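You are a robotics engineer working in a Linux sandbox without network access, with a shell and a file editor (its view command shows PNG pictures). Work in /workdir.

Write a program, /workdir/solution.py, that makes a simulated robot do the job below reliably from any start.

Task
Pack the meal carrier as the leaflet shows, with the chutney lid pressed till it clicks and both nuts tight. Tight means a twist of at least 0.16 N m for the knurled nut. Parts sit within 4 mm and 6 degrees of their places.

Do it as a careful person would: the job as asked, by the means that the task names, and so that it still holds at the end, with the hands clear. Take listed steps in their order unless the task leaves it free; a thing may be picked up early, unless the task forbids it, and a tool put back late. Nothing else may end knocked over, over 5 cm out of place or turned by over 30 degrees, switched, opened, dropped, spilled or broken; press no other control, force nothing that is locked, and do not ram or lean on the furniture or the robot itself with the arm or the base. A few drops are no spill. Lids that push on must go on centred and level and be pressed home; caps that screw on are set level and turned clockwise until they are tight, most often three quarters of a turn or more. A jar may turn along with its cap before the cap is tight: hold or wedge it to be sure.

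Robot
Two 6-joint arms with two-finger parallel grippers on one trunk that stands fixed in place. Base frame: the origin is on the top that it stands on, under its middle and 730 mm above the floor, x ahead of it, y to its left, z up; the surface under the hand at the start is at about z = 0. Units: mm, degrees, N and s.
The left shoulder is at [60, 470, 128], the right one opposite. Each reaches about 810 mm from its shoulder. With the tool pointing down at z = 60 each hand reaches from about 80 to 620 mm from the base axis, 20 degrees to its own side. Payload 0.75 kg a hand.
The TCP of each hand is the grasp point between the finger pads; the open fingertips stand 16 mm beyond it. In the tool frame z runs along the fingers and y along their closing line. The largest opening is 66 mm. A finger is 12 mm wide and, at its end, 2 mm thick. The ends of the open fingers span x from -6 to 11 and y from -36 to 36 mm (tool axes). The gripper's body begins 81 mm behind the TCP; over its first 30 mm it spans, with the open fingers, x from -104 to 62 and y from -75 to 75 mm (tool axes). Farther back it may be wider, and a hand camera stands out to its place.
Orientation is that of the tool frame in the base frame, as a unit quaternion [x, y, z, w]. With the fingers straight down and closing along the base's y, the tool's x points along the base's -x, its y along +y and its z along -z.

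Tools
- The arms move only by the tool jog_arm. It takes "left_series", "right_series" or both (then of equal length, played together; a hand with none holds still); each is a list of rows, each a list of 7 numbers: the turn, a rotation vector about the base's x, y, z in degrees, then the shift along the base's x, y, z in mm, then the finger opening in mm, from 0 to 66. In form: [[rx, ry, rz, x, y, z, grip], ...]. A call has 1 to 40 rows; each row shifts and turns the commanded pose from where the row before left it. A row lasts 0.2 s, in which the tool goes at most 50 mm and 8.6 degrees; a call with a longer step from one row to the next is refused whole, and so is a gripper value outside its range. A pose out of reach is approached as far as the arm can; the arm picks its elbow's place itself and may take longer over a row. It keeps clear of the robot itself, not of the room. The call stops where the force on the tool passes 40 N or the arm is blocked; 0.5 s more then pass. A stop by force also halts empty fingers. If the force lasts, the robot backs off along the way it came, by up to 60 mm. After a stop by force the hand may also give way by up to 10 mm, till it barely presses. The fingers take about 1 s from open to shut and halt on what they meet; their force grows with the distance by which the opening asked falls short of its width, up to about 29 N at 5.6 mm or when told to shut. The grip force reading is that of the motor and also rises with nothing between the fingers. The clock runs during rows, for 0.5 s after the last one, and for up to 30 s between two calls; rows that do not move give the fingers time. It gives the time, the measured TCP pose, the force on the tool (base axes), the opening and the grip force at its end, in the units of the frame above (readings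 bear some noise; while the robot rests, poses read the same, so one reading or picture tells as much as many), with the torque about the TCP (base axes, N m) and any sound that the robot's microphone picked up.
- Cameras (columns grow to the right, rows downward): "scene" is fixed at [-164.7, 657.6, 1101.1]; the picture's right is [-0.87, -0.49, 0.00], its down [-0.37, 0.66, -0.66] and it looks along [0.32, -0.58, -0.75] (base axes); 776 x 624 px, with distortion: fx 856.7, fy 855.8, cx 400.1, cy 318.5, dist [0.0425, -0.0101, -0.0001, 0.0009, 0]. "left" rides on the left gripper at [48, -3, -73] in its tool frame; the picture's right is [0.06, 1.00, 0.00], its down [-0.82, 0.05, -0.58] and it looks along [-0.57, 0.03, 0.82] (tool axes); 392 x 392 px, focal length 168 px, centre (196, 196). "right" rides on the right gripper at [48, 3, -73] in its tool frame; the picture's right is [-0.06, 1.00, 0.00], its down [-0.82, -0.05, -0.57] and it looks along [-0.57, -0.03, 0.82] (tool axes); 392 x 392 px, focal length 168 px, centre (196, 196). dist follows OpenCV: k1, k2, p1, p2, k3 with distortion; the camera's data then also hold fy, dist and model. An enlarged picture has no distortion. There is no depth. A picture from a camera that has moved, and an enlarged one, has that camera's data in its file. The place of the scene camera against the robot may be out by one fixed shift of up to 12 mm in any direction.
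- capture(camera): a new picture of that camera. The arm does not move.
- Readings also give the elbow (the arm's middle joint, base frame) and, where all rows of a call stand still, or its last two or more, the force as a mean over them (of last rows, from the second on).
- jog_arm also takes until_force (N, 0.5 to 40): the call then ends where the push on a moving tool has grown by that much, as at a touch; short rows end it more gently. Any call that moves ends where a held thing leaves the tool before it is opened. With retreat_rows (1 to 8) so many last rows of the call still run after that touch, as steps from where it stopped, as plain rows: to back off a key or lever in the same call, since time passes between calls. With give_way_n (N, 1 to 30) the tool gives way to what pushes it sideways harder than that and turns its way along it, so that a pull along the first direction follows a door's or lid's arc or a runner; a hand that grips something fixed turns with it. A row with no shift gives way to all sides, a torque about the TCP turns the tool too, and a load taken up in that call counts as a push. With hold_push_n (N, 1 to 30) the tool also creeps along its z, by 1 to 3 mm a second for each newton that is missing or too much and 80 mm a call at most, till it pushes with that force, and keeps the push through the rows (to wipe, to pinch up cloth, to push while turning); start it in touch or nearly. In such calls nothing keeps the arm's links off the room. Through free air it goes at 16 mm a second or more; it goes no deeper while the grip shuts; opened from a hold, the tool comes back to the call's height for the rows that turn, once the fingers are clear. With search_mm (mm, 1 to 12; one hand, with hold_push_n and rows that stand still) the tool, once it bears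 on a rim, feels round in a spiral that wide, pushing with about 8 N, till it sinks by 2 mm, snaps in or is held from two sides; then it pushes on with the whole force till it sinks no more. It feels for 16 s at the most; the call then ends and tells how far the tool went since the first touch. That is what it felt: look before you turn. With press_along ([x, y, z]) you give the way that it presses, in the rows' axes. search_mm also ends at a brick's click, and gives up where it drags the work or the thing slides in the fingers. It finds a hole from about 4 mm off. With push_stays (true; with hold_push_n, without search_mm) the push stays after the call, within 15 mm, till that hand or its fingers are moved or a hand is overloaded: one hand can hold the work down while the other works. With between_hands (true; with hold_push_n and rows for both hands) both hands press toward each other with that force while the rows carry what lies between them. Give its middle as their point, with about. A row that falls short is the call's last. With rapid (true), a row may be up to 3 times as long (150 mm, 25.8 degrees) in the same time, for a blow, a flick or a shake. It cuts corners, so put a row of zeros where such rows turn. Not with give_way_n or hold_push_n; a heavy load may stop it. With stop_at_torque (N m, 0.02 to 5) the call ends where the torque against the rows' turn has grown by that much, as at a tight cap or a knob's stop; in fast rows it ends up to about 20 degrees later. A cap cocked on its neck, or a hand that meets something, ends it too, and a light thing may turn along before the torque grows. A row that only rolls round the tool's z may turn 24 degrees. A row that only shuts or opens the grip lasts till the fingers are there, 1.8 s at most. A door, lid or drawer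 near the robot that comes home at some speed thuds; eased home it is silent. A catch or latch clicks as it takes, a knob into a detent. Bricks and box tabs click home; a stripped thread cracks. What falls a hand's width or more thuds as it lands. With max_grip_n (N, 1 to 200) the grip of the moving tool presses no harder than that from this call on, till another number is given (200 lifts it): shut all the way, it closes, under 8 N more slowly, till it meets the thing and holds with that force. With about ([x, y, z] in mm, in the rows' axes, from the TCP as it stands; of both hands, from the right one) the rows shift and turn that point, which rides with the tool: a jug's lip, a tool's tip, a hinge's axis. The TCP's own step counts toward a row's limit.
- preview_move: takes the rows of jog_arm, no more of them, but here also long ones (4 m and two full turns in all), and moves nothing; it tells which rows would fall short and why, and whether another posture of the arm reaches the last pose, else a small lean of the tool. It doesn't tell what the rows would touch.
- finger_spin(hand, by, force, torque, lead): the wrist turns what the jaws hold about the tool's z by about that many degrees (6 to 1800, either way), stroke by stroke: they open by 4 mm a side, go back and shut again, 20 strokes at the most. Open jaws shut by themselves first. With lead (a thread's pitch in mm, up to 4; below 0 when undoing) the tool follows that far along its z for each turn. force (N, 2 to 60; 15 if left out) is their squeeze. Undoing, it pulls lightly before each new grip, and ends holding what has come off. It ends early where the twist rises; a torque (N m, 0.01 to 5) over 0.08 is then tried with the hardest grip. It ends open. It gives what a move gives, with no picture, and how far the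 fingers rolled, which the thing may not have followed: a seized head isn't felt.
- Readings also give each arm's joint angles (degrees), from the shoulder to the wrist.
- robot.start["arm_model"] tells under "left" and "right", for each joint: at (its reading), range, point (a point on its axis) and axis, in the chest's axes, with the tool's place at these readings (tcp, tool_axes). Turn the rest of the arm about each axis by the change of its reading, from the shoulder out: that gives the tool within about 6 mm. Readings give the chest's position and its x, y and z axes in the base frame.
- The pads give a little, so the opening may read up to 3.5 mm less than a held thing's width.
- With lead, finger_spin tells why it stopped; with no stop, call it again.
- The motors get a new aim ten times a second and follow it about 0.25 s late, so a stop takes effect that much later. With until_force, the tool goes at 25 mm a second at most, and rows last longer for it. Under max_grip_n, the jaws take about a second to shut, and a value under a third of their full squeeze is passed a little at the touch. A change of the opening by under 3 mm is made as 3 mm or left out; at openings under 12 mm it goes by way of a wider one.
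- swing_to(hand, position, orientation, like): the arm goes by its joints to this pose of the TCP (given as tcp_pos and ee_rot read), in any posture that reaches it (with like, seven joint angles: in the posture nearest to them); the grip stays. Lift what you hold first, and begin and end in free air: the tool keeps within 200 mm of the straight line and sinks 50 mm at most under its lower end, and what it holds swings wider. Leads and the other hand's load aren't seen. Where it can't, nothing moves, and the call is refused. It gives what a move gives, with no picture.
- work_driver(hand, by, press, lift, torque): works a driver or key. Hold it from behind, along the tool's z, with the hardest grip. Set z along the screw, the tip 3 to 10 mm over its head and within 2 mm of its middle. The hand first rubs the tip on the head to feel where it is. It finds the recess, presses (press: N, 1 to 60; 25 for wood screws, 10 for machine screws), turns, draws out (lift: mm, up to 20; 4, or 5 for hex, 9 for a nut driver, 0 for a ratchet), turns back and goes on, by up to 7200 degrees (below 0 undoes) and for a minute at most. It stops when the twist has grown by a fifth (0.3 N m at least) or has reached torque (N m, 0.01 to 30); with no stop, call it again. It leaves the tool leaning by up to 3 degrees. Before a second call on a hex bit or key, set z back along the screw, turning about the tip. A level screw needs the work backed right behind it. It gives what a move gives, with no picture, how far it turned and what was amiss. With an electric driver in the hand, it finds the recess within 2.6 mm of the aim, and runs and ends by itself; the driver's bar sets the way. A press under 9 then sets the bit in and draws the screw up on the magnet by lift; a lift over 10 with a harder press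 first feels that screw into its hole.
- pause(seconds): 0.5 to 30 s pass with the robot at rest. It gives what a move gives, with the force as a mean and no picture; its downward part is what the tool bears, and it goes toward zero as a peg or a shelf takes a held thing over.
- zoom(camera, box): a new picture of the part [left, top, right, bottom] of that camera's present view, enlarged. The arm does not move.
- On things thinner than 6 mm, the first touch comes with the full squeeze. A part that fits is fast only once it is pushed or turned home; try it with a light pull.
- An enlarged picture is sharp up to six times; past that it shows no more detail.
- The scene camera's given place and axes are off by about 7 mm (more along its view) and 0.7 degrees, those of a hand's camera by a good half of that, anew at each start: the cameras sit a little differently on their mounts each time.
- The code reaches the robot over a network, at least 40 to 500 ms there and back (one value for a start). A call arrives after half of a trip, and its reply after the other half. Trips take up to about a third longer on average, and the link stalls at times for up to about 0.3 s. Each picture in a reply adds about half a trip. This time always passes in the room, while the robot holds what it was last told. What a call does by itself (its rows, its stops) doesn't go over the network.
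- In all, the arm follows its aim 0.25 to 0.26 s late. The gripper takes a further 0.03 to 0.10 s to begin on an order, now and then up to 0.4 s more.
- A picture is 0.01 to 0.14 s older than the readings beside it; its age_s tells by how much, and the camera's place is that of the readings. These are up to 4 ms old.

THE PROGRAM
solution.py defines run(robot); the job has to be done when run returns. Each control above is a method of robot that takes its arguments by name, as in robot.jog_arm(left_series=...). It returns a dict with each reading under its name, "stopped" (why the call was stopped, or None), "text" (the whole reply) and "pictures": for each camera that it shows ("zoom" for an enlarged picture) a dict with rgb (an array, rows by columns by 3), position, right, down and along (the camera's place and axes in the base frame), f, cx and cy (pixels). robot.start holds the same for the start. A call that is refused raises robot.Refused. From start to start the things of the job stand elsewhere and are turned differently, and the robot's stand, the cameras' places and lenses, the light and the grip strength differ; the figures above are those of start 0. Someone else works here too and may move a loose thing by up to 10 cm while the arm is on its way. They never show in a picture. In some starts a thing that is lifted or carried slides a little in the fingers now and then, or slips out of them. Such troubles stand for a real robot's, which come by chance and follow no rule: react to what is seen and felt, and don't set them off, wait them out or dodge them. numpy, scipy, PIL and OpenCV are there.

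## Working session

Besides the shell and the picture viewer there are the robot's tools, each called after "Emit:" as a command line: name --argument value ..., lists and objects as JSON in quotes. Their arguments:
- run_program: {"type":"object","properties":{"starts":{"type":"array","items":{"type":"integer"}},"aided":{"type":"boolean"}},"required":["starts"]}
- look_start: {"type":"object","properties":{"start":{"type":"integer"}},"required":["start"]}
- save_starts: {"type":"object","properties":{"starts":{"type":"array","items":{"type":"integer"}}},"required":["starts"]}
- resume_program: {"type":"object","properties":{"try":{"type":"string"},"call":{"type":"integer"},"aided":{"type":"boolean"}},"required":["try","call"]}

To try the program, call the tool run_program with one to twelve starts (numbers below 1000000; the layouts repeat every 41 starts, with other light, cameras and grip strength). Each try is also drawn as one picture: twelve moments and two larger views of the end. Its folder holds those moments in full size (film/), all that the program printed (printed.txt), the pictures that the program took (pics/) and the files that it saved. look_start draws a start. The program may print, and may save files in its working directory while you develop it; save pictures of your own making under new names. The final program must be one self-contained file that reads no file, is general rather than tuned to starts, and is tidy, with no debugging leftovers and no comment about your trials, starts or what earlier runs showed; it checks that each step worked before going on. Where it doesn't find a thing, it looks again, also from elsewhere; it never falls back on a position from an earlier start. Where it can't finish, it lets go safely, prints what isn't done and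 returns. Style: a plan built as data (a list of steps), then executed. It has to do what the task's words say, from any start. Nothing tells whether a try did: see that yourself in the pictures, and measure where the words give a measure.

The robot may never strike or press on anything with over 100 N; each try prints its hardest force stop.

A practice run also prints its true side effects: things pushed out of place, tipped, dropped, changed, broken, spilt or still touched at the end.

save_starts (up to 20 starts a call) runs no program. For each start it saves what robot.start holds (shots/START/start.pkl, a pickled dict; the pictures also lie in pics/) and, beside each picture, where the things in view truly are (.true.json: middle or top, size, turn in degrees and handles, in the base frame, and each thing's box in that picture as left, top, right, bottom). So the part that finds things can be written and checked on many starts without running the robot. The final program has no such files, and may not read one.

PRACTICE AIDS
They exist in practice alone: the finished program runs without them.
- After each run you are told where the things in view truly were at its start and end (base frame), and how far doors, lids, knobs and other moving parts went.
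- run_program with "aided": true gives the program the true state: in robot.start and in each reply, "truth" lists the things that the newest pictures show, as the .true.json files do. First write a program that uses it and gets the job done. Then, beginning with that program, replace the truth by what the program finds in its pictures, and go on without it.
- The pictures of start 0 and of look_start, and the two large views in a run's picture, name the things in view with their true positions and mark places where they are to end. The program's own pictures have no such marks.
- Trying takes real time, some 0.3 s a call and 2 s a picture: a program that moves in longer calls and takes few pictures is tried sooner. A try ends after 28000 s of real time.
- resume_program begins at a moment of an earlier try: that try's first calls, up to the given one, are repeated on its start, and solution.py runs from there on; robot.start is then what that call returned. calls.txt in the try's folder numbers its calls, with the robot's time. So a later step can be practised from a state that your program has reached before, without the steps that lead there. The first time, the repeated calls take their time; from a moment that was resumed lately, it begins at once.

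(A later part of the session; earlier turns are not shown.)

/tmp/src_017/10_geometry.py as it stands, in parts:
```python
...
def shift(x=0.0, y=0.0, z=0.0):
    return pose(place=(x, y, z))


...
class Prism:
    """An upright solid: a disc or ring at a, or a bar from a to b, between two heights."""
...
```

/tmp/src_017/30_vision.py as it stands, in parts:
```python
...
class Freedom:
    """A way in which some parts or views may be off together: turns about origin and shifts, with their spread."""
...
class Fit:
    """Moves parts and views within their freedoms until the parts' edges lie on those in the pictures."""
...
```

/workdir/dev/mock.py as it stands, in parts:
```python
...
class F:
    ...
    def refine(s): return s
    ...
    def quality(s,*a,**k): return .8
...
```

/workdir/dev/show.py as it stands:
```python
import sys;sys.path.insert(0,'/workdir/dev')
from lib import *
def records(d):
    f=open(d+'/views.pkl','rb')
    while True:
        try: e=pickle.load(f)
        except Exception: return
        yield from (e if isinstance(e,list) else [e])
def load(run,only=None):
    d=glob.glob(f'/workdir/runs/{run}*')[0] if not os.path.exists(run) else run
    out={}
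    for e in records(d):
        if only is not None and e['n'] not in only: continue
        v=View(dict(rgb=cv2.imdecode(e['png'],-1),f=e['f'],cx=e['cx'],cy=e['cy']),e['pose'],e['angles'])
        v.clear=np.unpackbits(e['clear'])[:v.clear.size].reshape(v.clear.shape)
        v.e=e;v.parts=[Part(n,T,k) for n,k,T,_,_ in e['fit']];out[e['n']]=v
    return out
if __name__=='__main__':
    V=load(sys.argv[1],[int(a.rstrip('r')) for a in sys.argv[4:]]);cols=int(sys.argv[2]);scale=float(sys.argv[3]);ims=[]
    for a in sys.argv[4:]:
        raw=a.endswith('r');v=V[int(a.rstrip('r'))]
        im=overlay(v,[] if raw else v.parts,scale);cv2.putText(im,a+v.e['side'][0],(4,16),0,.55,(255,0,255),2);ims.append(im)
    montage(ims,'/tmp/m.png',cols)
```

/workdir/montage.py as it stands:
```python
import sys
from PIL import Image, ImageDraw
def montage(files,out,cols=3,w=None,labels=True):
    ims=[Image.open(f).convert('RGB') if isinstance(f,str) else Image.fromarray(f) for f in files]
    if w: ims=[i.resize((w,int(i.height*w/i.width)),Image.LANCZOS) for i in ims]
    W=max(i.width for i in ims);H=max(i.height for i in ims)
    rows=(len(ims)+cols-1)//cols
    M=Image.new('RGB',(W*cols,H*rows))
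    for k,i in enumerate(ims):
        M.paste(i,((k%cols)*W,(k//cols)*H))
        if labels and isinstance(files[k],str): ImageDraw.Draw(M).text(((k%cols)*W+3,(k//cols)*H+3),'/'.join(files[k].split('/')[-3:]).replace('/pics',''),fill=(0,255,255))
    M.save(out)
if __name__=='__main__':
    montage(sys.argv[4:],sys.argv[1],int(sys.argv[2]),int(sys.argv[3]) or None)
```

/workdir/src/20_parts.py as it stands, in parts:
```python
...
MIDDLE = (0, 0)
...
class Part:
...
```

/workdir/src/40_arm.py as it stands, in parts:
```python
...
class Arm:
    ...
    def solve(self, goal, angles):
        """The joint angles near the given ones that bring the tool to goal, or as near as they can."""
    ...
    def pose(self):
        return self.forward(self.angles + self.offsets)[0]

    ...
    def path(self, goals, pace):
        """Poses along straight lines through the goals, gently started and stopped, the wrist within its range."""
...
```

```bash
cd /workdir && for s in 0 3 14; do grep -n "INJECT handle" -A110 runs/018_start$s/log.txt | grep -v "zoom\|capture\|^[0-9]*-      l rot\|^[0-9]*-reach" | cut -c1-170 | sed -n '8,62p'; echo; done
```

```text
492- #269 t=500 jog r 5  [466.5, -337.7, 53.0] F [1.1, 0.5, 0.2] w 39.7 0.0   
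493- #270 t=502 jog r 4  [466.4, -338.8, 52.5] F [-0.5, 0.9, -0.5] w 39.7 0.0   
496-locate handle True r:handle=0.75/358 rot [0. 0. 0.] mm [ 0.1 -0.4 -0.4] at [ 468.7 -340.7    4.8] tilt [0. 0.] yaw 90.3
498- #272 t=503 jog r 2 {'max_grip_n': 200} [466.2, -338.3, 52.6] F [1.3, 0.1, 0.2] w 13.0 28.8   [-0.09, 0.09, 0.01]
499- #273 t=506 jog r 8  [466.4, -337.7, 88.4] F [1.3, 0.8, -1.6] w 13.0 29.5   
500- #274 t=511 jog r 23  [408.3, -338.8, 103.1] F [2.6, 2.2, -2.9] w 13.0 28.6   
501- #275 t=512 jog r 2 {'max_grip_n': 200} [408.4, -339.6, 103.7] F [1.3, 1.7, -2.3] w 65.8 0.1   [0.02, -0.03, -0.03]
502- #276 t=514 jog r 2 {'max_grip_n': 200} [408.4, -339.6, 103.8] F [1.9, 2.2, -1.4] w 65.8 0.1   [0.02, -0.03, 0.02]
503- #277 t=515 jog r 2 {'max_grip_n': 200} [408.4, -339.4, 104.6] F [1.6, 0.7, -1.7] w 0.0 20.4   [0.02, 0.05, 0.01]
504-TROUBLE Trouble('injected')
505-RECOVER
506- #278 t=517 jog r 2 {'max_grip_n': 200} [408.5, -339.3, 104.9] F [1.3, 1.6, -1.6] w 21.0 0.1   [0.02, 0.06, -0.02]
507- #279 t=519 jog r 9  [375.0, -340.3, 128.4] F [-0.3, -1.1, 1.7] w 21.0 0.0   
508- #280 t=521 jog r 7  [375.1, -340.3, 229.8] F [-2.2, 0.3, -0.3] w 66.0 0.0   
510-detect handle 1 True 1.2s [ 439.3 -340.     4. ] tilt [0. 0.] yaw -89.1 err [4. 1.] -0
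512-sighting handle 0.92 [ 439.3 -340.     4. ] tilt [0. 0.] yaw -89.1 [([435.0, -341.0, 28.0], 0, -89.0)]
513-detect lying handle 1 True 1.2s [377.7  61.    4. ] tilt [0. 0.] yaw -178.9 
515-sighting lying handle 0.00  [([435.0, -341.0, 28.0], 0, -89.0)]
516-=== STEP 10 put on handle from call 283 cpu 105 wall 1004 rss 265
517- #284 t=530 jog r 20  [436.6, -337.7, 142.9] F [0.2, 0.4, -1.1] w 66.0 0.1   
519-locate handle True r:handle=0.78/336 rot [0.  0.  0.1] mm [-2.4  0.2  0.6] at [ 436.9 -339.8    4.6] tilt [0. 0.] yaw 90.9
520- #286 t=532 jog r 7  [433.7, -337.0, 83.0] F [0.7, 0.7, -0.6] w 40.0 0.0   
521- #287 t=534 jog r 4  [435.3, -337.9, 85.7] F [2.6, 0.5, 0.3] w 40.0 0.0   
524-locate handle True r:handle=0.80/347 rot [0. 0. 0.] mm [ 0.2 -0.3  0.2] at [ 437.1 -340.1    4.8] tilt [0. 0.] yaw 91.0
525- #289 t=537 jog r 8  [433.3, -338.3, 49.4] F [2.3, -0.3, -1.1] w 40.0 0.0   
526- #290 t=538 jog r 3  [434.8, -337.7, 49.6] F [2.2, 0.8, -1.0] w 40.0 0.1   
529-locate handle True r:handle=0.76/358 rot [0.  0.  0.1] mm [ 0.3 -0.4  0.1] at [ 437.3 -340.4    4.9] tilt [0. 0.] yaw 91.0
531- #292 t=540 jog r 2 {'max_grip_n': 200} [434.7, -337.4, 49.8] F [1.7, 0.8, -0.8] w 12.8 28.8   [-0.06, 0.06, 0.0]
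532- #293 t=542 jog r 8  [435.1, -337.9, 84.9] F [1.3, 0.0, -1.7] w 12.8 28.6   
533- #294 t=549 jog r 33  [231.3, -38.3, 222.9] F [1.7, 2.7, -0.5] w 12.8 29.2   
536-watch handle [ -3.   -0.3 178.6] tilt [-0.7 -3.6] yaw -179.8 | l:frame=0.75/399 l:ricetin=0.78/184 l:lentiltin=0.87/207 l:datetin=0.76/201 l:carrierli=0.79/332 l:hand
537-      truth [ -2.8  -1.5 177. ] tilt 4 yaw 0.0
539- #297 t=552 jog r 4  [229.6, -38.9, 221.7] F [1.8, 6.1, 0.5] w 12.8 29.0   
540- #298 t=553 jog r 3  [227.4, -41.3, 217.3] F [1.3, 4.5, 1.0] w 12.8 29.3   
544-watch handle [  0.6   0.1 172.9] tilt [-0.2 -0.1] yaw -180.0 | l:frame=0.77/393 l:ricetin=0.80/188 l:lentiltin=0.86/208 l:datetin=0.76/201 l:carrierli=0.78/343 l:hand
545-      truth [  0.2   0.4 173. ] tilt 0 yaw 0.0
547- #301 t=557 jog r 8  [228.0, -41.6, 199.6] F [0.0, 2.0, -1.2] w 12.8 28.8   
550-watch handle [  0.1   0.4 155.3] tilt [ 0.  -0.1] yaw -179.7 | l:frame=0.74/413 l:ricetin=0.81/198 l:lentiltin=0.86/223 l:datetin=0.80/216 l:carrierli=0.79/285 l:hand
551-      truth [  0.2   0.4 155. ] tilt 0 yaw 0.0
554- #304 t=560 jog r 3  [227.8, -41.8, 195.0] F [0.6, 0.1, -3.2] w 12.8 28.6   
557-watch handle [  0.3   0.7 150.5] tilt [-0.1 -0.2] yaw -179.8 | l:frame=0.76/419 l:ricetin=0.80/203 l:lentiltin=0.86/225 l:datetin=0.80/216 l:carrierli=0.79/288 l:hand
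558-      truth [  0.2   0.4 150. ] tilt 0 yaw 0.0
561- #307 t=563 jog r 5  [227.2, -42.7, 190.4] F [-0.3, -0.6, 0.1] w 12.4 28.9   
564-watch handle [  0.7   1.4 146.9] tilt [-0.1 -0.2] yaw -179.9 | l:frame=0.73/432 l:ricetin=0.76/201 l:lentiltin=0.87/228 l:datetin=0.80/225 l:carrierli=0.78/282 l:hand
565-      truth [  1.3   1.4 147. ] tilt 0 yaw 0.0
567- #310 t=566 jog r 2 {'max_grip_n': 200} [227.2, -42.7, 190.4] F [-0.2, 0.3, 0.3] w 21.4 0.1   [-0.08, -0.02, 0.0]
568- #311 t=567 jog r 6  [227.4, -43.0, 213.0] F [0.4, -0.3, -1.5] w 21.4 0.1   
569- #312 t=574 jog r 31  [222.6, -201.5, 275.5] F [-0.8, -2.1, -1.6] w 65.5 0.0   
572-watch handle [  0.6   1.1 146.8] tilt [-0.   0.2] yaw -179.7 | l:frame=0.74/423 l:ricetin=0.79/204 l:lentiltin=0.85/227 l:datetin=0.76/216 l:carrierli=0.77/284 l:hand
573-      truth [  1.3   1.4 147. ] tilt 0 yaw 0.0
575-=== STEP 11 put on first nut from call 314 cpu 112 wall 1083 rss 265
576- #315 t=582 jog r 28  [342.8, -221.3, 144.1] F [1.0, 2.4, -0.6] w 65.5 0.0   
578-locate first nut True r:firstnut=0.86/183 rot [ 0.  0. -0.] mm [-0.4 -0.2  0.6] at [ 343.2 -220.9    4.6] tilt [0. 0.] yaw 29.9
579- #317 t=585 jog r 9  [339.7, -223.9, 58.0] F [-0.4, 0.6, -2.0] w 49.5 0.1   
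580- #318 t=586 jog r 4  [341.3, -222.8, 58.2] F [0.0, 0.0, 0.3] w 49.5 0.1   

520-locate handle True r:handle=0.89/384 rot [0. 0. 0.] mm [ 0.4 -0.6  0. ] at [ 465.  -351.2    4.5] tilt [0. 0.] yaw 88.9
521- #292 t=508 jog r 3  [470.2, -359.2, 49.2] F [0.5, 0.7, -0.4] w 39.8 0.0   
523- #293 t=510 jog r 2 {'max_grip_n': 200} [470.3, -359.5, 49.3] F [1.4, -0.1, 0.8] w 12.5 33.1   [0.05, 0.06, -0.05]
524- #294 t=512 jog r 8  [471.8, -359.5, 85.0] F [1.2, 0.9, -1.9] w 12.5 32.9   
525- #295 t=517 jog r 23  [390.4, -359.9, 95.7] F [5.2, 0.9, -1.8] w 12.5 32.8   
526- #296 t=519 jog r 2 {'max_grip_n': 200} [390.2, -359.5, 95.9] F [3.7, 1.1, -0.1] w 66.0 0.1   [-0.06, 0.01, 0.01]
527- #297 t=520 jog r 2 {'max_grip_n': 200} [390.1, -359.5, 96.0] F [4.1, 1.8, -1.1] w 66.0 0.1   [-0.04, 0.01, 0.03]
528- #298 t=522 jog r 2 {'max_grip_n': 200} [390.0, -359.5, 96.1] F [4.2, 1.3, -0.2] w 0.0 22.9   [-0.05, 0.05, -0.01]
529-TROUBLE Trouble('injected')
530-RECOVER
531- #299 t=523 jog r 2 {'max_grip_n': 200} [389.9, -359.6, 96.2] F [4.4, 0.9, -1.3] w 21.0 0.1   [-0.06, 0.03, 0.03]
532- #300 t=524 jog r 9  [394.8, -360.6, 99.5] F [-6.4, -1.5, 0.3] w 21.0 0.0  ['right hand out of reach, approached as far as the arm can: row 2 (row 2: joint 5 at its e
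533- #301 t=527 jog r 12  [398.3, -360.3, 226.0] F [1.8, 1.1, 0.7] w 65.5 0.0   
535-detect handle 1 True 2.0s [ 347.3 -356.4    4. ] tilt [0. 0.] yaw -94.2 err [9. 4.] 2
537-sighting handle 0.46 [ 338.9 -352.4    4. ] tilt [0. 0.] yaw -94.5 [([338.0, -360.0, 13.0], 97, -96.0)]
538-detect lying handle 1 True 3.0s [ 316.9 -346.3    4. ] tilt [0. 0.] yaw -94.5 
540-sighting lying handle 0.81 [ 316.5 -347.3    4. ] tilt [0. 0.] yaw -94.5 [([338.0, -360.0, 13.0], 97, -96.0)]
541-=== STEP 10 put on handle from call 304 cpu 115 wall 1047 rss 265
542- #305 t=538 jog r 16  [320.6, -352.1, 153.2] F [0.9, 1.4, 0.8] w 65.5 0.1   
544-locate lying handle True r:handle=0.92/458 rot [ 0.   0.  -0.2] mm [ 0.6 -0.4  0.7] at [ 317.  -347.7    4.7] tilt [0. 0.] yaw -94.7
545- #307 t=541 jog r 10  [320.4, -353.7, 57.9] F [0.3, 0.3, -0.5] w 25.5 0.1   
546- #308 t=542 jog r 4  [322.3, -350.3, 59.0] F [3.1, 1.9, -0.6] w 25.5 0.1   
549-locate lying handle True r:handle=0.85/370 rot [ 0.   0.  -0.1] mm [ 0.9 -0.3 -0.2] at [ 318.  -347.9    4.6] tilt [0. 0.] yaw -94.8
550- #310 t=545 jog r 8  [319.4, -350.0, 24.3] F [2.0, 1.2, 0.1] w 25.5 0.1   
551- #311 t=546 jog r 4  [322.3, -349.7, 24.9] F [1.7, 1.9, -1.2] w 25.5 0.1   
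552- #312 t=547 jog r 4  [322.0, -349.8, 24.2] F [2.0, 1.0, 1.8] w 25.5 0.0   
555-locate lying handle True r:handle=0.87/336 rot [ 0.   0.  -0.2] mm [ 0.5 -0.4 -0.3] at [ 318.5 -348.3    4.3] tilt [0. 0.] yaw -95.0
557- #314 t=549 jog r 2 {'max_grip_n': 200} [321.9, -349.9, 24.1] F [1.6, 1.1, -0.3] w 13.0 33.1   [-0.02, 0.14, -0.03]
558- #315 t=558 jog r 40  [308.5, -382.8, 99.7] F [0.6, -0.5, 0.3] w 13.0 33.5   
559- #316 t=561 jog r 14  [305.3, -384.4, 56.2] F [-0.7, 0.2, -2.8] w 13.0 33.3   
560- #317 t=563 jog r 6  [304.3, -385.3, 44.7] F [2.4, -0.2, -3.6] w 13.0 32.5   
562- #318 t=564 jog r 2 {'max_grip_n': 200} [304.3, -385.3, 44.8] F [1.5, -0.8, -2.4] w 21.0 0.4   [0.01, 0.01, 0.02]
563- #319 t=566 jog r 2 {'max_grip_n': 200} [304.4, -385.3, 45.0] F [-0.2, -1.7, -2.4] w 46.2 0.0   [-0.05, -0.08, -0.06]
564- #320 t=568 jog r 10  [327.4, -421.1, 76.1] F [0.3, 0.1, 0.0] w 46.2 0.1   
565- #321 t=571 jog r 9  [332.0, -421.1, 219.4] F [-1.0, -1.0, 0.2] w 66.0 0.0   
567-detect handle 1 True 1.6s [ 310.  -377.6    4. ] tilt [0. 0.] yaw -149.4 err [-3. 11.] 2
569-sighting handle 0.88 [ 310.  -378.3    4. ] tilt [0. 0.] yaw -149.5 [([313.0, -389.0, 28.0], 0, -151.0)]
570-detect lying handle 1 True 2.4s [381.5  83.6   4. ] tilt [0. 0.] yaw -178.4 
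572-sighting lying handle 0.52 [379.3  82.7   4. ] tilt [0. 0.] yaw -178.1 [([313.0, -389.0, 28.0], 0, -151.0)]
573- #325 t=580 jog r 18  [318.6, -387.3, 146.2] F [2.3, 0.8, 0.3] w 66.0 0.0   
575-locate handle True r:handle=0.91/346 rot [ 0.   0.  -0.1] mm [-0.7  0.4  0.8] at [ 309.3 -378.     4.8] tilt [0. 0.] yaw 30.3
576- #327 t=582 jog r 7  [315.2, -388.8, 85.2] F [2.1, 0.3, -0.8] w 40.0 0.0   
577- #328 t=584 jog r 4  [316.7, -387.6, 85.1] F [1.5, 0.9, -1.1] w 40.0 0.1   
580-locate handle True r:handle=0.93/366 rot [ 0.   0.  -0.1] mm [ 0.3 -0.6 -0.1] at [ 309.7 -378.6    4.7] tilt [0. 0.] yaw 30.2
581- #330 t=586 jog r 8  [315.5, -388.9, 50.6] F [0.6, 1.3, -2.0] w 40.0 0.1   
582- #331 t=588 jog r 4  [317.7, -386.9, 50.6] F [1.6, 0.5, -1.3] w 40.0 0.0   
585-locate handle True r:handle=0.92/384 rot [ 0.  0. -0.] mm [ 0.4 -0.5 -0.2] at [ 310.1 -379.     4.5] tilt [0. 0.] yaw 30.2
587- #333 t=589 jog r 2 {'max_grip_n': 200} [317.6, -386.6, 50.7] F [3.0, 1.2, 0.6] w 13.0 33.6   [-0.08, 0.1, 0.05]
588- #334 t=592 jog r 8  [319.7, -386.7, 88.8] F [-1.2, -0.8, -0.9] w 13.0 33.1   
589- #335 t=599 jog r 33  [244.5, -36.8, 219.1] F [-0.2, 0.4, -1.9] w 13.0 33.2   
592-watch handle [ -3.1  -2.3 174.9] tilt [ 0.1 -3. ] yaw -179.7 | l:frame=0.79/391 l:ricetin=0.80/189 l:lentiltin=0.87/206 l:datetin=0.80/206 l:carrierli=0.80/344 l:hand
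593-      truth [ -3.2  -3.7 174. ] tilt 3 yaw 0.0
595- #338 t=601 jog r 3  [242.3, -40.5, 222.5] F [-0.5, 0.4, -1.9] w 13.0 33.5   
596- #339 t=602 jog r 3  [243.0, -41.5, 214.6] F [1.1, 1.9, -0.7] w 13.0 32.5   
597- #340 t=604 jog r 4  [242.3, -40.4, 215.6] F [1.3, 2.4, -2.1] w 13.0 33.0   

558- #311 t=636 jog r 4  [475.5, -295.9, 50.8] F [0.9, 0.5, -1.1] w 39.9 0.0   
561-locate handle True r:handle=0.85/330 rot [0. 0. 0.] mm [ 0.4 -0.1 -0.1] at [ 476.6 -296.3    4.3] tilt [0. 0.] yaw 88.5
563- #313 t=638 jog r 2 {'max_grip_n': 200} [475.2, -295.6, 51.0] F [-0.7, -0.9, 0.7] w 13.2 23.5   [0.0, -0.11, 0.03]
564- #314 t=640 jog r 8  [475.1, -295.2, 86.2] F [-0.8, -0.5, -2.4] w 13.2 23.4   
565- #315 t=644 jog r 15  [456.9, -294.4, 161.7] F [2.5, 0.3, 0.5] w 13.2 23.7   
566- #316 t=646 jog r 2 {'max_grip_n': 200} [457.4, -293.9, 161.9] F [1.9, 0.9, 1.0] w 65.7 0.1   [-0.07, 0.11, 0.01]
567- #317 t=647 jog r 2 {'max_grip_n': 200} [457.3, -293.9, 161.9] F [3.0, 1.3, 1.3] w 65.7 0.0   [0.0, 0.07, 0.02]
568- #318 t=649 jog r 2 {'max_grip_n': 200} [457.3, -294.2, 161.9] F [3.7, 1.3, 0.2] w 0.0 17.6   [-0.02, 0.09, 0.04]
569-TROUBLE Trouble('injected')
570-RECOVER
571- #319 t=651 jog r 2 {'max_grip_n': 200} [456.6, -294.7, 162.0] F [-2.1, -0.6, -1.0] w 21.1 0.1   [0.04, -0.08, -0.04]
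572- #320 t=654 jog r 9  [459.1, -293.9, 204.2] F [2.5, 0.6, 1.6] w 21.1 0.3   
573- #321 t=655 jog r 4  [460.4, -293.6, 230.2] F [-2.5, -1.1, -1.1] w 66.0 0.1   
575-detect handle 1 True 1.3s [ 465.9 -290.1    4. ] tilt [0. 0.] yaw -93.3 err [2. 1.] 1
577-sighting handle 0.79 [ 465.7 -290.2    4. ] tilt [0. 0.] yaw -93.3 [([464.0, -291.0, 28.0], 0, -94.0)]
578-detect lying handle 1 True 1.8s [ 455.7 -280.1    4. ] tilt [0. 0.] yaw -91.6 
580-sighting lying handle 0.67 [ 455.8 -278.1    4. ] tilt [0. 0.] yaw -91.6 [([464.0, -291.0, 28.0], 0, -94.0)]
581-=== STEP 10 put on handle from call 324 cpu 108 wall 1206 rss 265
582- #325 t=663 jog r 6  [463.4, -288.6, 146.2] F [2.2, 1.8, 0.7] w 66.0 0.1   
584-locate handle True r:handle=0.82/427 rot [0.  0.  0.1] mm [0.2 0.9 0.5] at [ 465.9 -289.4    4.5] tilt [0. 0.] yaw 86.8
585- #327 t=666 jog r 7  [462.9, -289.6, 84.3] F [0.9, 0.4, -0.3] w 39.9 0.0   
586- #328 t=668 jog r 4  [465.3, -288.0, 83.5] F [4.1, 2.5, 0.5] w 39.9 0.0   
587- #329 t=669 jog r 4  [465.0, -289.3, 87.1] F [2.2, 0.7, -0.5] w 39.9 0.0   
590-locate handle True r:handle=0.85/446 rot [ 0.  0. -0.] mm [ 0.1  0.1 -0.2] at [ 466.1 -289.3    4.4] tilt [0. 0.] yaw 86.7
591- #331 t=672 jog r 8  [462.7, -288.6, 50.7] F [0.4, 0.2, -0.1] w 39.9 0.0   
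592- #332 t=674 jog r 4  [465.2, -288.7, 50.9] F [0.4, 0.2, 0.5] w 39.9 0.1   
595-locate handle True r:handle=0.81/327 rot [0.  0.  0.1] mm [-0.2  0.3 -0. ] at [ 465.8 -289.     4.4] tilt [0. 0.] yaw 86.8
597- #334 t=676 jog r 2 {'max_grip_n': 200} [465.2, -288.3, 51.0] F [0.6, -0.3, -0.2] w 13.2 23.8   [-0.01, -0.07, -0.02]
598- #335 t=678 jog r 8  [466.1, -288.0, 85.0] F [4.1, 1.5, -2.0] w 13.2 23.8   
599- #336 t=686 jog r 32  [231.1, -37.9, 228.2] F [1.4, 6.3, 1.6] w 13.2 23.3   
602-watch handle [ -1.4  -1.3 177.7] tilt [ 0.5 -3.1] yaw -179.8 | l:frame=0.85/406 l:ricetin=0.81/190 l:lentiltin=0.87/210 l:datetin=0.77/187 l:carrierli=0.80/330 l:hand
603-      truth [ -1.   -2.6 177. ] tilt 3 yaw 0.0
605- #339 t=689 jog r 3  [230.4, -39.9, 227.8] F [1.6, 5.8, 0.6] w 13.2 23.9   
606- #340 t=691 jog r 5  [230.2, -40.8, 223.2] F [0.8, -1.3, -2.0] w 13.2 23.9   
610-watch handle [  0.    0.7 172.8] tilt [-0.3 -1.4] yaw 179.7 | l:frame=0.84/396 l:ricetin=0.82/195 l:lentiltin=0.88/211 l:datetin=0.77/189 l:carrierli=0.80/345 l:handl
611-      truth [  0.   -0.6 172. ] tilt 1 yaw 0.0
613- #343 t=694 jog r 3  [230.1, -40.7, 224.4] F [-1.0, -4.3, -3.6] w 13.2 23.6   
617-watch handle [  0.4   0.3 174. ] tilt [-0.4 -1.2] yaw 180.0 | l:frame=0.85/400 l:ricetin=0.82/192 l:lentiltin=0.88/210 l:datetin=0.78/183 l:carrierli=0.79/345 l:handl
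618-      truth [  0.   -0.6 173. ] tilt 1 yaw 0.0
620- #346 t=699 jog r 8  [230.5, -40.1, 204.1] F [1.8, 5.4, 0.5] w 13.2 24.4   
623-watch handle [  0.    0.2 153.6] tilt [-0.4 -1.3] yaw -180.0 | l:frame=0.80/423 l:ricetin=0.83/204 l:lentiltin=0.90/229 l:datetin=0.76/199 l:carrierli=0.83/289 l:hand
624-      truth [  0.   -0.6 153. ] tilt 1 yaw 0.0
627- #349 t=702 jog r 3  [230.1, -40.6, 198.4] F [0.4, 2.0, -1.9] w 13.2 24.5   
630-watch handle [  0.2   0.6 148. ] tilt [-0.5 -1.5] yaw -180.0 | l:frame=0.82/430 l:ricetin=0.83/205 l:lentiltin=0.88/236 l:datetin=0.80/205 l:carrierli=0.84/292 l:hand
631-      truth [  0.   -0.6 147. ] tilt 2 yaw 0.0
633- #352 t=706 jog r 3  [229.1, -42.4, 200.8] F [-0.4, 0.1, -1.1] w 13.2 24.1   
634- #353 t=707 jog r 4  [229.1, -42.0, 199.6] F [-2.0, -2.8, -3.4] w 13.2 24.1   
636- #354 t=709 jog r 4  [229.5, -42.0, 197.3] F [-0.1, 3.0, 1.5] w 13.2 23.9   
639-watch handle [  0.6   0.8 147. ] tilt [ 0.1 -0.1] yaw 179.9 | l:frame=0.81/432 l:ricetin=0.84/205 l:lentiltin=0.88/236 l:datetin=0.80/203 l:carrierli=0.79/287 l:handl
640-      truth [  1.    0.4 147. ] tilt 0 yaw 0.0
642- #357 t=713 jog r 2 {'max_grip_n': 200} [229.8, -42.1, 197.5] F [0.2, -0.7, -0.6] w 21.1 0.1   [0.06, 0.01, 0.03]
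643- #358 t=715 jog r 6  [230.1, -42.0, 224.5] F [0.2, 0.8, 1.2] w 21.1 0.0   
644- #359 t=722 jog r 30  [224.7, -200.9, 274.4] F [-0.8, -1.7, -1.3] w 65.7 0.2   
647-watch handle [  0.3   0.7 146.9] tilt [-0.  0.] yaw 179.8 | l:frame=0.81/432 l:ricetin=0.84/206 l:lentiltin=0.88/236 l:datetin=0.79/203 l:carrierli=0.82/285 l:handle=
648-      truth [  1.    0.4 147. ] tilt 0 yaw 0.0
```

```bash
cd /workdir && cat dev/hooks.py | cut -c1-260; cat dev/lib.py | cut -c1-200; grep -n "sighting\|INJECT" runs/018_start{6,14,15,17}/log.txt | grep -v spoon | cut -c1-200
```

```text
# ======== development hooks (not part of the final program)
import pickle, time, traceback, base64
import ctypes,resource
cv2.setNumThreads(1);_T0=time.time()
    for _n in ('scipy_openblas_set_num_threads','scipy_openblas_set_num_threads64_'):
        try: getattr(ctypes.CDLL(_l),_n)(1)
        except Exception: pass
np.set_printoptions(precision=1,suppress=True,linewidth=220)
_LOG=open('log.txt','w');_REC=[];_SPY=[None]
KIND={'meal carrier frame':'frame','rice meal tin':'rice tin','lentil meal tin':'lentil tin','date meal tin':'date tin','meal carrier lid':'carrier lid','carrying handle':'handle','chutney pot':'chutney pot','chutney lid':'chutney lid','knurled nut':'nut','car
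def log(*a): print(*a,file=_LOG,flush=True)
def d6(d): return 'rot %s mm %s'%(np.degrees(d[:3]).round(1),d[3:].round(1))
def p6(T): return '%s tilt %s yaw %.1f'%(T[:3,3].round(1),np.degrees(T[:2,2]).round(1),yaw_of(T))
class Spy:
    def __init__(s,r,n=0): s._r=r;s.start=r.start;s.Refused=r.Refused;s.n=n;s.pics=0;s.truth=r.start.get('truth')
    def __getattr__(s,name):
        f=getattr(s._r,name)
        def call(**k):
            try: r=f(**k)
            except s.Refused as e: log(' REFUSED',name,e);raise
            s.n+=1
            if r.get('truth') is not None and r.get('pictures'): s.truth=r['truth']
            extra=[l for l in r['text'].split('\n') if l and not l.startswith(('left_','right_','chest','clock','left joints allow','right joints allow'))]
            if name in('zoom','capture'):
                s.pics+=1;log(' #%d %s'%(s.n,name),*k.values(),[l for l in extra if 'heard' in l] or '')
            else:
                h='left' if 'left_series' in k or k.get('hand')=='left' else 'right'
                o={a:b for a,b in k.items() if 'series' not in a}
                if h+'_tcp_pos' in r: log(' #%d t=%.0f %s %s'%(s.n,r['clock'],name[:3],h[0]),len(k.get(h+'_series',[])),o or '',r[h+'_tcp_pos'],'F',r[h+'_force'],'w',r[h+'_gripper_width'],r[h+'_grasp_force'],'STOP '+r['stopped'] if r['stopped'] else '',extra o
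            return r
        return call
def _wrap(cls,name):
    def deco(fn):
        old=getattr(cls,name);setattr(cls,name,lambda self,*a,**k: fn(old,self,*a,**k))
    return deco
@_wrap(Arm,'look')
def _(old,self,*a,**k):
    v=old(self,*a,**k);v.n=self.robot.n;v.side=self.side;v.truth=self.robot.truth;v.tool=self.pose;v.width=self.width;v.first=v.pose
    v.rec=dict(n=v.n,side=v.side,png=cv2.imencode('.png',v.rgb)[1],f=v.focal,cx=v.centre[0],cy=v.centre[1],pose=v.pose,first=v.pose,angles=v.angles,truth=v.truth,tool=v.tool,width=v.width,clear=np.packbits(v.clear),fit=[])
    _REC.append(v.rec)
    if len(_REC)>5: pickle.dump(_REC.pop(0),_VF);_VF.flush()
    return v
_VF=open('views.pkl','wb')
_FITS=[]
@_wrap(Fit,'refine')
def _(old,self,*a,**k):
    old(self,*a,**k);return self
@_wrap(Fit,'place')
def _(old,self,*a,**k):
    old(self,*a,**k)
    for v in self.views:
        if hasattr(v,'rec'): v.rec.update(fit=[(p.name,p.kind,p.pose,0,0) for p in self.screens if isinstance(p,Part)],pose=v.pose)
_fitted=fitted
def fitted(*a,**k):
    f=_fitted(*a,**k);_FITS[:]=[_q(f)];return f
def _q(f): return ' '.join('%s:%s=%.2f/%d'%(k[0].side[0],k[1].name.replace(' ','')[:9],q,f.count[k]) for k,q in f.support.items())
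@_wrap(Packer,'locate')
def _(old,self,arm,part,*a):
    b=part.pose;r=old(self,arm,part,*a);log('locate',part.name if part.kind not in FALLS else part.kind,r,_FITS[-1],d6(difference(part.pose,b)),'at',p6(part.pose));return r
_measure=measure
def measure(a,b,stack,part,*r):
    f=_measure(a,b,stack,part,*r);log('watch',part.name,p6(part.pose),'|',_q(f))
    T={t.kind:t for t in true_parts(b.truth)}
    if 'frame' in T:
        for t in true_parts(b.truth):
            if t.kind==part.kind and norm((inv(T['frame'].pose)@t.pose)[:2,3]-part.pose[:2,3])<60: log('      truth',(inv(T['frame'].pose)@t.pose)[:3,3].round(1),'tilt',t.tilt,'yaw',wrap(yaw_of(t.pose)-yaw_of(T['frame'].pose)))
    return f
@_wrap(Packer,'watch')
def _(old,self,arm,part,*a,**k):
    c={s:x.carrier for s,x in self.arms.items()};h=arm.hold;f=old(self,arm,part,*a,**k)
    log('     ',*['%s %s'%(s[0],d6(difference(x.carrier@shift(z=100),c[s]@shift(z=100)))) for s,x in self.arms.items()],'slip '+d6(difference(arm.pose@arm.hold,arm.pose@h)) if arm.held else '')
    return f
@_wrap(Packer,'recover')
def _(old,self,*a,**k):
    log('RECOVER')
    try: return old(self,*a,**k)
    except Exception as e: log('TROUBLE in recover',repr(e));raise
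_detect=detect
def detect(views,part,others,sign):
    t=time.process_time();r=_detect(views,part,others,sign)
    c=[x for v in views for x in true_parts(v.truth) if x.kind==part.kind]
    b=min(c,key=lambda x:norm(x.pose[:3,3]-part.pose[:3,3])) if r and c else None
    log('detect',part.kind,len(views),r,'%.1fs'%(time.process_time()-t),p6(part.pose) if r else '','err %s %.0f'%((part.pose-b.pose)[:2,3].round(),wrap(yaw_of(part.pose)-yaw_of(b.pose),180)) if b else '');return r
@_wrap(Packer,'sighting')
def _(old,self,arm,views,guess,others):
    q=old(self,arm,views,guess,others);log('sighting',guess.kind,'%.2f'%q,p6(guess.pose) if q else '',[(t['centre'],t['tilt'],t['yaw']) for t in self.robot.truth or [] if KIND.get(t['name'])==guess.upright_kind]);return q
@_wrap(Arm,'torque')
def _(old,self):
    t=old(self);log('torque %.3f'%t,'yaw %.1f'%yaw_of(self.pose),'w',self.width);return t
@_wrap(Arm,'reach')
def _(old,self,goal,pace,within,spot=(0,0,0)):
    n=self.robot.n;old(self,goal,pace,within,spot);log('reach',self.robot.n-n,'calls within',round(within,2),'miss',self.miss(goal,spot).round(1),'lean %.1f'%np.degrees(norm(difference(goal,self.pose)[:2])))
def dump():
    for e in _REC: pickle.dump(e,_VF)
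    _VF.close()
def true_parts(truth):
    out=[]
    for t in truth or []:
        if t['name'] not in KIND: continue
        T=upright([*t['centre'][:2],t['foot_top_z'][0]],t['yaw'])
        if 'frame' in t['name']: T=T@shift(y=13.6)
        out.append(Part(KIND[t['name']],T));out[-1].tilt=t.get('tilt')
    return out
_STATES={}
def _save(pk,i):
    P=lambda d:{n:dict(p.__dict__,shapes=None) for n,p in d.items()}
    st=dict(i=i,n=pk.robot.n,arms={s:{k:v for k,v in a.__dict__.items() if k not in('robot','reply','held')} for s,a in pk.arms.items()},loose={s:P(d) for s,d in pk.loose.items()},packed=P(pk.packed),held={s:a.held and a.held.name for s,a in pk.arms.items()},
        rest={k:v for k,v in pk.__dict__.items() if k not in('robot','arms','loose','packed','held')})
    _STATES[i]=st;pickle.dump(_STATES,open('states.pkl','wb'))
def _restore(st,robot):
    def P(d):
        out={}
        for n,e in d.items(): out[n]=Part(n);out[n].__dict__.update({k:v for k,v in e.items() if k!='shapes'});out[n].become(out[n].kind)
        return out
    pk=Packer.__new__(Packer);pk.robot=robot;pk.arms={};pk.__dict__.update(st['rest'])
    for s,d in st['arms'].items(): a=pk.arms[s]=Arm.__new__(Arm);a.command=Rotation.from_matrix(DOWN[:3,:3]);a.__dict__.update(d);a.robot=robot
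    pk.loose={s:P(d) for s,d in st['loose'].items()};pk.packed=P(st['packed'])
    for s,a in pk.arms.items(): a.held=pk.loose[s].get(st['held'][s]);a.reply=robot.start
    return pk
_PLAN=list(PLAN)
for _name in {s.action.replace(' ','_') for s in PLAN}:
    @_wrap(Packer,_name)
    def _(old,self,arm,step,*a,**k):
        i=_PLAN.index(step)
        if i not in _STATES: _save(self,i)
        log('=== STEP',i,step.action,step.part,'from call',self.robot.n,'cpu %.0f wall %.0f rss %d'%(time.process_time(),time.time()-_T0,resource.getrusage(0).ru_maxrss/1024))
        try: return old(self,arm,step,*a,**k)
        except Exception as e: log('TROUBLE',repr(e));raise
_run=run
def run(robot):
    global Packer
    st=pickle.loads(base64.b64decode(RESUME)) if 'RESUME' in globals() else None
    spy=_SPY[0]=Spy(robot,st['n'] if st else 0);t=time.process_time()
    if st:
        pk=_restore(st,spy);Packer.__new__=lambda cls,*a:pk;Packer.__init__=lambda *a:None;PLAN[:]=_PLAN[st['i']:]
    if 'UNTIL' in globals(): PLAN[:]=[s for s in PLAN if _PLAN.index(s)<=UNTIL]
    try: _run(spy)
    except Exception: log(traceback.format_exc());print(traceback.format_exc()[-500:])
    finally: dump();print('calls',spy.n,'pics',spy.pics,'cpu %.0f'%(time.process_time()-t))
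import glob,sys,pickle,os
_root='/workdir'
sys.path.insert(0,_root)
for _f in sorted(glob.glob(_root+'/src/*.py')): exec(compile(open(_f).read(),_f,'exec'))
from montage import montage
np.set_printoptions(precision=2,suppress=True,linewidth=200)
KIND={'meal carrier frame':'frame','rice meal tin':'rice tin','lentil meal tin':'lentil tin','date meal tin':'date tin','meal carrier lid':'carrier lid','carrying handle':'handle','chutney pot':'chutn
def true_parts(truth):
    out=[]
    for t in truth:
        if t['name'] not in KIND: continue
        T=upright([*t['centre'][:2],t['foot_top_z'][0]],t['yaw'])
        if 'frame' in t['name']: T=T@shift(y=13.6)
        out.append(Part(KIND[t['name']],place=T))
    return out
def overlay(view,parts,scale=1.5,screens=(),col=(0,255,0)):
    im=cv2.resize(view.rgb,None,fx=scale,fy=scale,interpolation=cv2.INTER_CUBIC)
    if not parts: return im
    f=Fit([view],parts,[Freedom([view],view.eye,1,1)],screens)
    for _,_,px,_,_ in f.samples(4):
        for u in px: cv2.circle(im,(int((u[0]*scale-.5)*16),int((u[1]*scale-.5)*16)),9,col,-1,cv2.LINE_AA,4)
    return im
def tool_read(r,h): return pose(Rotation.from_quat(r[h+'_ee_rot']).as_matrix(),r[h+'_tcp_pos'])
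def plot(Y,title='',w=450,h=300):
    Y=np.array(Y,float).reshape(len(Y),-1);im=np.full((h,w,3),255,np.uint8);lo,hi=Y.min(),Y.max();hi+=1e-9
    fy=lambda y:int(h-12-(y-lo)/(hi-lo)*(h-36));st=10**np.floor(np.log10((hi-lo)/2));st*=2 if (hi-lo)/st>10 else 1
    for g in np.arange(np.ceil(lo/st),hi/st)*st: cv2.line(im,(0,fy(g)),(w,fy(g)),(215,215,215));cv2.putText(im,'%.3g'%g,(0,fy(g)),0,.35,(0,0,0))
    for y,c in zip(Y.T,[(0,0,220),(230,120,0),(0,160,0),(220,0,0),(150,0,200),(100,100,100)]):
        P=np.array([(int(30+i*(w-40)/max(1,len(y)-1)),fy(v)) for i,v in enumerate(y)]);cv2.polylines(im,[P],False,c,1,cv2.LINE_AA)
        for p in P: cv2.circle(im,tuple(map(int,p)),2,c,-1)
    cv2.putText(im,title,(30,14),0,.45,(0,0,0));return im
runs/018_start6/log.txt:755:INJECT second nut ('edge',)
runs/018_start6/log.txt:784:sighting nut 0.00  [([277.0, -300.0, 18.0], 90, -88.0), ([287.0, -36.0, 160.0], 0, -112.0)]
runs/018_start6/log.txt:787:sighting nut on edge 0.81 [ 284.4 -308.5    4. ] tilt [0. 0.] yaw -89.3 [([277.0, -300.0, 18.0], 90, -88.0), ([287.0, -36.0, 160.0], 0, -112.0)]
runs/018_start6/log.txt:790:sighting upturned nut 0.00  [([277.0, -300.0, 18.0], 90, -88.0), ([287.0, -36.0, 160.0], 0, -112.0)]
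runs/018_start6/log.txt:818:sighting nut 0.84 [ 324.6 -362.8    4. ] tilt [0. 0.] yaw 0.0 [([320.0, -353.0, 12.0], 0, -14.0), ([287.0, -36.0, 160.0], 0, -112.0)]
runs/018_start6/log.txt:821:sighting nut on edge 0.00  [([320.0, -353.0, 12.0], 0, -14.0), ([287.0, -36.0, 160.0], 0, -112.0)]
runs/018_start6/log.txt:824:sighting upturned nut 0.67 [ 324.5 -363.     4. ] tilt [0. 0.] yaw 0.0 [([320.0, -353.0, 12.0], 0, -14.0), ([287.0, -36.0, 160.0], 0, -112.0)]
runs/018_start14/log.txt:376:INJECT chutney lid ('drop', (1, 0, 0), 20, 110, 0, 20)
runs/018_start14/log.txt:405:sighting chutney lid 0.83 [212.1 233.1   4. ] tilt [0. 0.] yaw 0.0 [([218.0, 237.0, 12.0], 0, -98.0)]
runs/018_start14/log.txt:408:sighting chutney lid on edge 0.00  [([218.0, 237.0, 12.0], 0, -98.0)]
runs/018_start14/log.txt:411:sighting upturned chutney lid 0.00  [([218.0, 237.0, 12.0], 0, -98.0)]
runs/018_start14/log.txt:548:INJECT handle ('drop', (1, 0, 0), 15, 110, -20, 0)
runs/018_start14/log.txt:577:sighting handle 0.79 [ 465.7 -290.2    4. ] tilt [0. 0.] yaw -93.3 [([464.0, -291.0, 28.0], 0, -94.0)]
runs/018_start14/log.txt:580:sighting lying handle 0.67 [ 455.8 -278.1    4. ] tilt [0. 0.] yaw -91.6 [([464.0, -291.0, 28.0], 0, -94.0)]
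runs/018_start15/log.txt:247:sighting date tin 0.83 [309.6 258.1   4. ] tilt [0. 0.] yaw -80.4 [([311.0, 265.0, 25.0], 0, -79.0)]
runs/018_start15/log.txt:383:INJECT chutney lid ('edge',)
runs/018_start15/log.txt:418:sighting chutney lid 0.57 [268.1 174.8   4. ] tilt [0. 0.] yaw 0.0 [([269.0, 180.0, 22.0], 90, -60.0)]
runs/018_start15/log.txt:421:sighting chutney lid on edge 0.77 [263.7 171.    4. ] tilt [0. 0.] yaw -60.5 [([269.0, 180.0, 22.0], 90, -60.0)]
runs/018_start15/log.txt:424:sighting upturned chutney lid 0.00  [([269.0, 180.0, 22.0], 90, -60.0)]
runs/018_start15/log.txt:450:sighting chutney lid 0.82 [320.  250.6   4. ] tilt [0. 0.] yaw 0.0 [([321.0, 258.0, 12.0], 0, -70.0)]
runs/018_start15/log.txt:452:sighting chutney lid on edge 0.00  [([321.0, 258.0, 12.0], 0, -70.0)]
runs/018_start15/log.txt:455:sighting upturned chutney lid 0.56 [319.6 250.    4. ] tilt [0. 0.] yaw -0.0 [([321.0, 258.0, 12.0], 0, -70.0)]
runs/018_start17/log.txt:251:sighting date tin 0.82 [384.  246.6   4. ] tilt [0. 0.] yaw -83.2 [([391.0, 257.0, 25.0], 0, -81.0)]
runs/018_start17/log.txt:323:INJECT chutney pot ('drop', (1, 0, 0), 5, 70, 0, 10)
runs/018_start17/log.txt:353:sighting chutney pot 0.67 [316.7 115.9   4. ] tilt [0. 0.] yaw 0.0 [([327.0, 125.0, 17.0], 0, -80.0)]
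runs/018_start17/log.txt:485:INJECT carrier lid ('drop', (0, 1, 0), 15, 110, 0, 0)
runs/018_start17/log.txt:515:sighting carrier lid 0.93 [ 366.1 -376.6    4. ] tilt [0. 0.] yaw -91.8 [([367.0, -377.0, 12.0], 0, -92.0)]
```

```bash
cd /workdir && cat > /tmp/up.py <<'E'
import sys;sys.path.insert(0,'/workdir/dev')
from show import *
def q(v,T,shapes,extra):
    p=Part('nut',T);p.shapes=shapes
    f=Fit([v],[p],[Freedom([p],T[:3,3],0.3,(3,3,3))]).solve(1)
    e=Part('nut',p.pose);out=[]
    for s in extra:
        e.shapes=[s];g=Fit([v],[e],[Freedom([e],T[:3,3],0,(.01,.01,.01))],[p]).refine((0.8,));out.append(g.quality())
    return p,f.quality(),np.array(out)
for run,ns,name,H,R,h0,rs,hs in (('018_start16',(237,239,241),'chutney lid',14.1,18,9.1,np.arange(12.6,16.1,.3),(13.6,14.1,14.6,15.1,15.6)),('018_start3',(495,499,503,506),'second nut',15,13.65,11,np.arange(7,8.6,.2),(14,14.5,15,15.5,16))):
    V=load(run,ns)
    for n,v in V.items():
        T=[p for p in v.parts if p.name==name][0].pose@shift(z=H-h0)
        print(run,n,T[:3,3],rs)
        for h in hs:
            p,a,b=q(v,T,[Prism(MIDDLE,R,0,h0)],[Prism(MIDDLE,r,h-.01,h,rims=(0,1)) for r in rs]);print(h,round(a,2),p.pose[2,3].round(1),b)
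E
python /tmp/up.py
```

```text
018_start16 237 [283.87 162.52   6.09] [12.6 12.9 13.2 13.5 13.8 14.1 14.4 14.7 15.  15.3 15.6 15.9]
13.6 0.94 6.0 [0.24 0.22 0.18 0.35 0.74 0.56 0.51 0.6  0.43 0.35 0.29 0.43]
14.1 0.94 6.0 [0.26 0.22 0.19 0.24 0.9  0.41 0.54 0.45 0.38 0.33 0.37 0.46]
14.6 0.94 6.0 [0.26 0.21 0.25 0.51 0.89 0.52 0.45 0.38 0.32 0.34 0.42 0.37]
15.1 0.94 6.0 [0.23 0.19 0.3  0.59 0.8  0.66 0.41 0.35 0.32 0.39 0.42 0.33]
15.6 0.94 6.0 [0.18 0.21 0.44 0.61 0.71 0.57 0.37 0.28 0.37 0.45 0.38 0.33]
018_start16 239 [284.8  162.79   6.06] [12.6 12.9 13.2 13.5 13.8 14.1 14.4 14.7 15.  15.3 15.6 15.9]
13.6 0.95 6.1 [0.23 0.2  0.26 0.39 0.43 0.57 0.44 0.33 0.31 0.3  0.3  0.28]
14.1 0.95 6.1 [0.22 0.19 0.15 0.28 0.86 0.44 0.31 0.31 0.32 0.26 0.3  0.27]
14.6 0.95 6.1 [0.19 0.18 0.26 0.49 0.58 0.51 0.31 0.27 0.3  0.29 0.26 0.28]
15.1 0.95 6.1 [0.16 0.31 0.39 0.37 0.42 0.5  0.37 0.29 0.3  0.25 0.28 0.26]
15.6 0.95 6.1 [0.33 0.32 0.27 0.37 0.38 0.39 0.37 0.31 0.29 0.28 0.24 0.27]
018_start16 241 [285.2  163.22   5.48] [12.6 12.9 13.2 13.5 13.8 14.1 14.4 14.7 15.  15.3 15.6 15.9]
13.6 0.8 5.5 [0.18 0.23 0.32 0.43 0.44 0.47 0.46 0.36 0.25 0.33 0.31 0.28]
14.1 0.8 5.5 [0.21 0.17 0.14 0.26 0.9  0.25 0.24 0.32 0.32 0.32 0.27 0.24]
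14.6 0.8 5.5 [0.17 0.14 0.33 0.41 0.44 0.53 0.29 0.34 0.29 0.25 0.29 0.27]
15.1 0.8 5.5 [0.25 0.32 0.26 0.31 0.34 0.37 0.43 0.4  0.25 0.28 0.27 0.26]
15.6 0.8 5.5 [0.27 0.25 0.25 0.28 0.3  0.34 0.34 0.3  0.35 0.29 0.25 0.26]
018_start3 495 [ 264.28 -297.8     6.94] [7.  7.2 7.4 7.6 7.8 8.  8.2 8.4]
14 0.88 6.2 [0.18 0.29 0.42 0.51 0.31 0.33 0.44 0.52]
14.5 0.88 6.2 [0.24 0.23 0.11 0.41 0.57 0.75 0.49 0.43]
15 0.88 6.2 [0.21 0.19 0.19 0.2  0.62 0.85 0.68 0.17]
15.5 0.88 6.2 [0.19 0.19 0.36 0.41 0.52 0.46 0.52 0.41]
16 0.88 6.2 [0.34 0.38 0.35 0.22 0.36 0.39 0.42 0.29]
018_start3 499 [ 267.07 -296.98    5.99] [7.  7.2 7.4 7.6 7.8 8.  8.2 8.4]
14 0.91 5.0 [0.31 0.26 0.21 0.42 0.61 0.82 0.57 0.49]
14.5 0.91 5.0 [0.32 0.27 0.2  0.29 0.71 0.9  0.64 0.34]
15 0.91 5.0 [0.27 0.32 0.18 0.06 0.9  0.9  0.86 0.07]
15.5 0.91 5.0 [0.32 0.27 0.2  0.4  0.73 0.9  0.62 0.11]
16 0.91 5.0 [0.29 0.26 0.33 0.47 0.59 0.79 0.54 0.38]
018_start3 503 [ 268.2  -297.08    4.39] [7.  7.2 7.4 7.6 7.8 8.  8.2 8.4]
14 0.66 4.2 [0.23 0.22 0.32 0.42 0.32 0.33 0.43 0.46]
14.5 0.66 4.2 [0.21 0.23 0.19 0.28 0.49 0.53 0.52 0.37]
15 0.66 4.2 [0.22 0.15 0.23 0.21 0.51 0.85 0.34 0.2 ]
15.5 0.66 4.2 [0.2  0.22 0.2  0.31 0.46 0.71 0.51 0.2 ]
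16 0.66 4.2 [0.22 0.21 0.31 0.38 0.36 0.35 0.47 0.4 ]
018_start3 506 [ 268.96 -296.75    4.19] [7.  7.2 7.4 7.6 7.8 8.  8.2 8.4]
14 0.73 4.2 [0.27 0.32 0.44 0.31 0.31 0.29 0.35 0.31]
14.5 0.73 4.2 [0.27 0.25 0.25 0.41 0.58 0.27 0.3  0.26]
15 0.73 4.2 [0.23 0.24 0.22 0.31 0.38 0.63 0.22 0.23]
15.5 0.73 4.2 [0.22 0.23 0.21 0.26 0.35 0.36 0.49 0.37]
16 0.73 4.2 [0.24 0.22 0.2  0.21 0.27 0.33 0.38 0.39]
```

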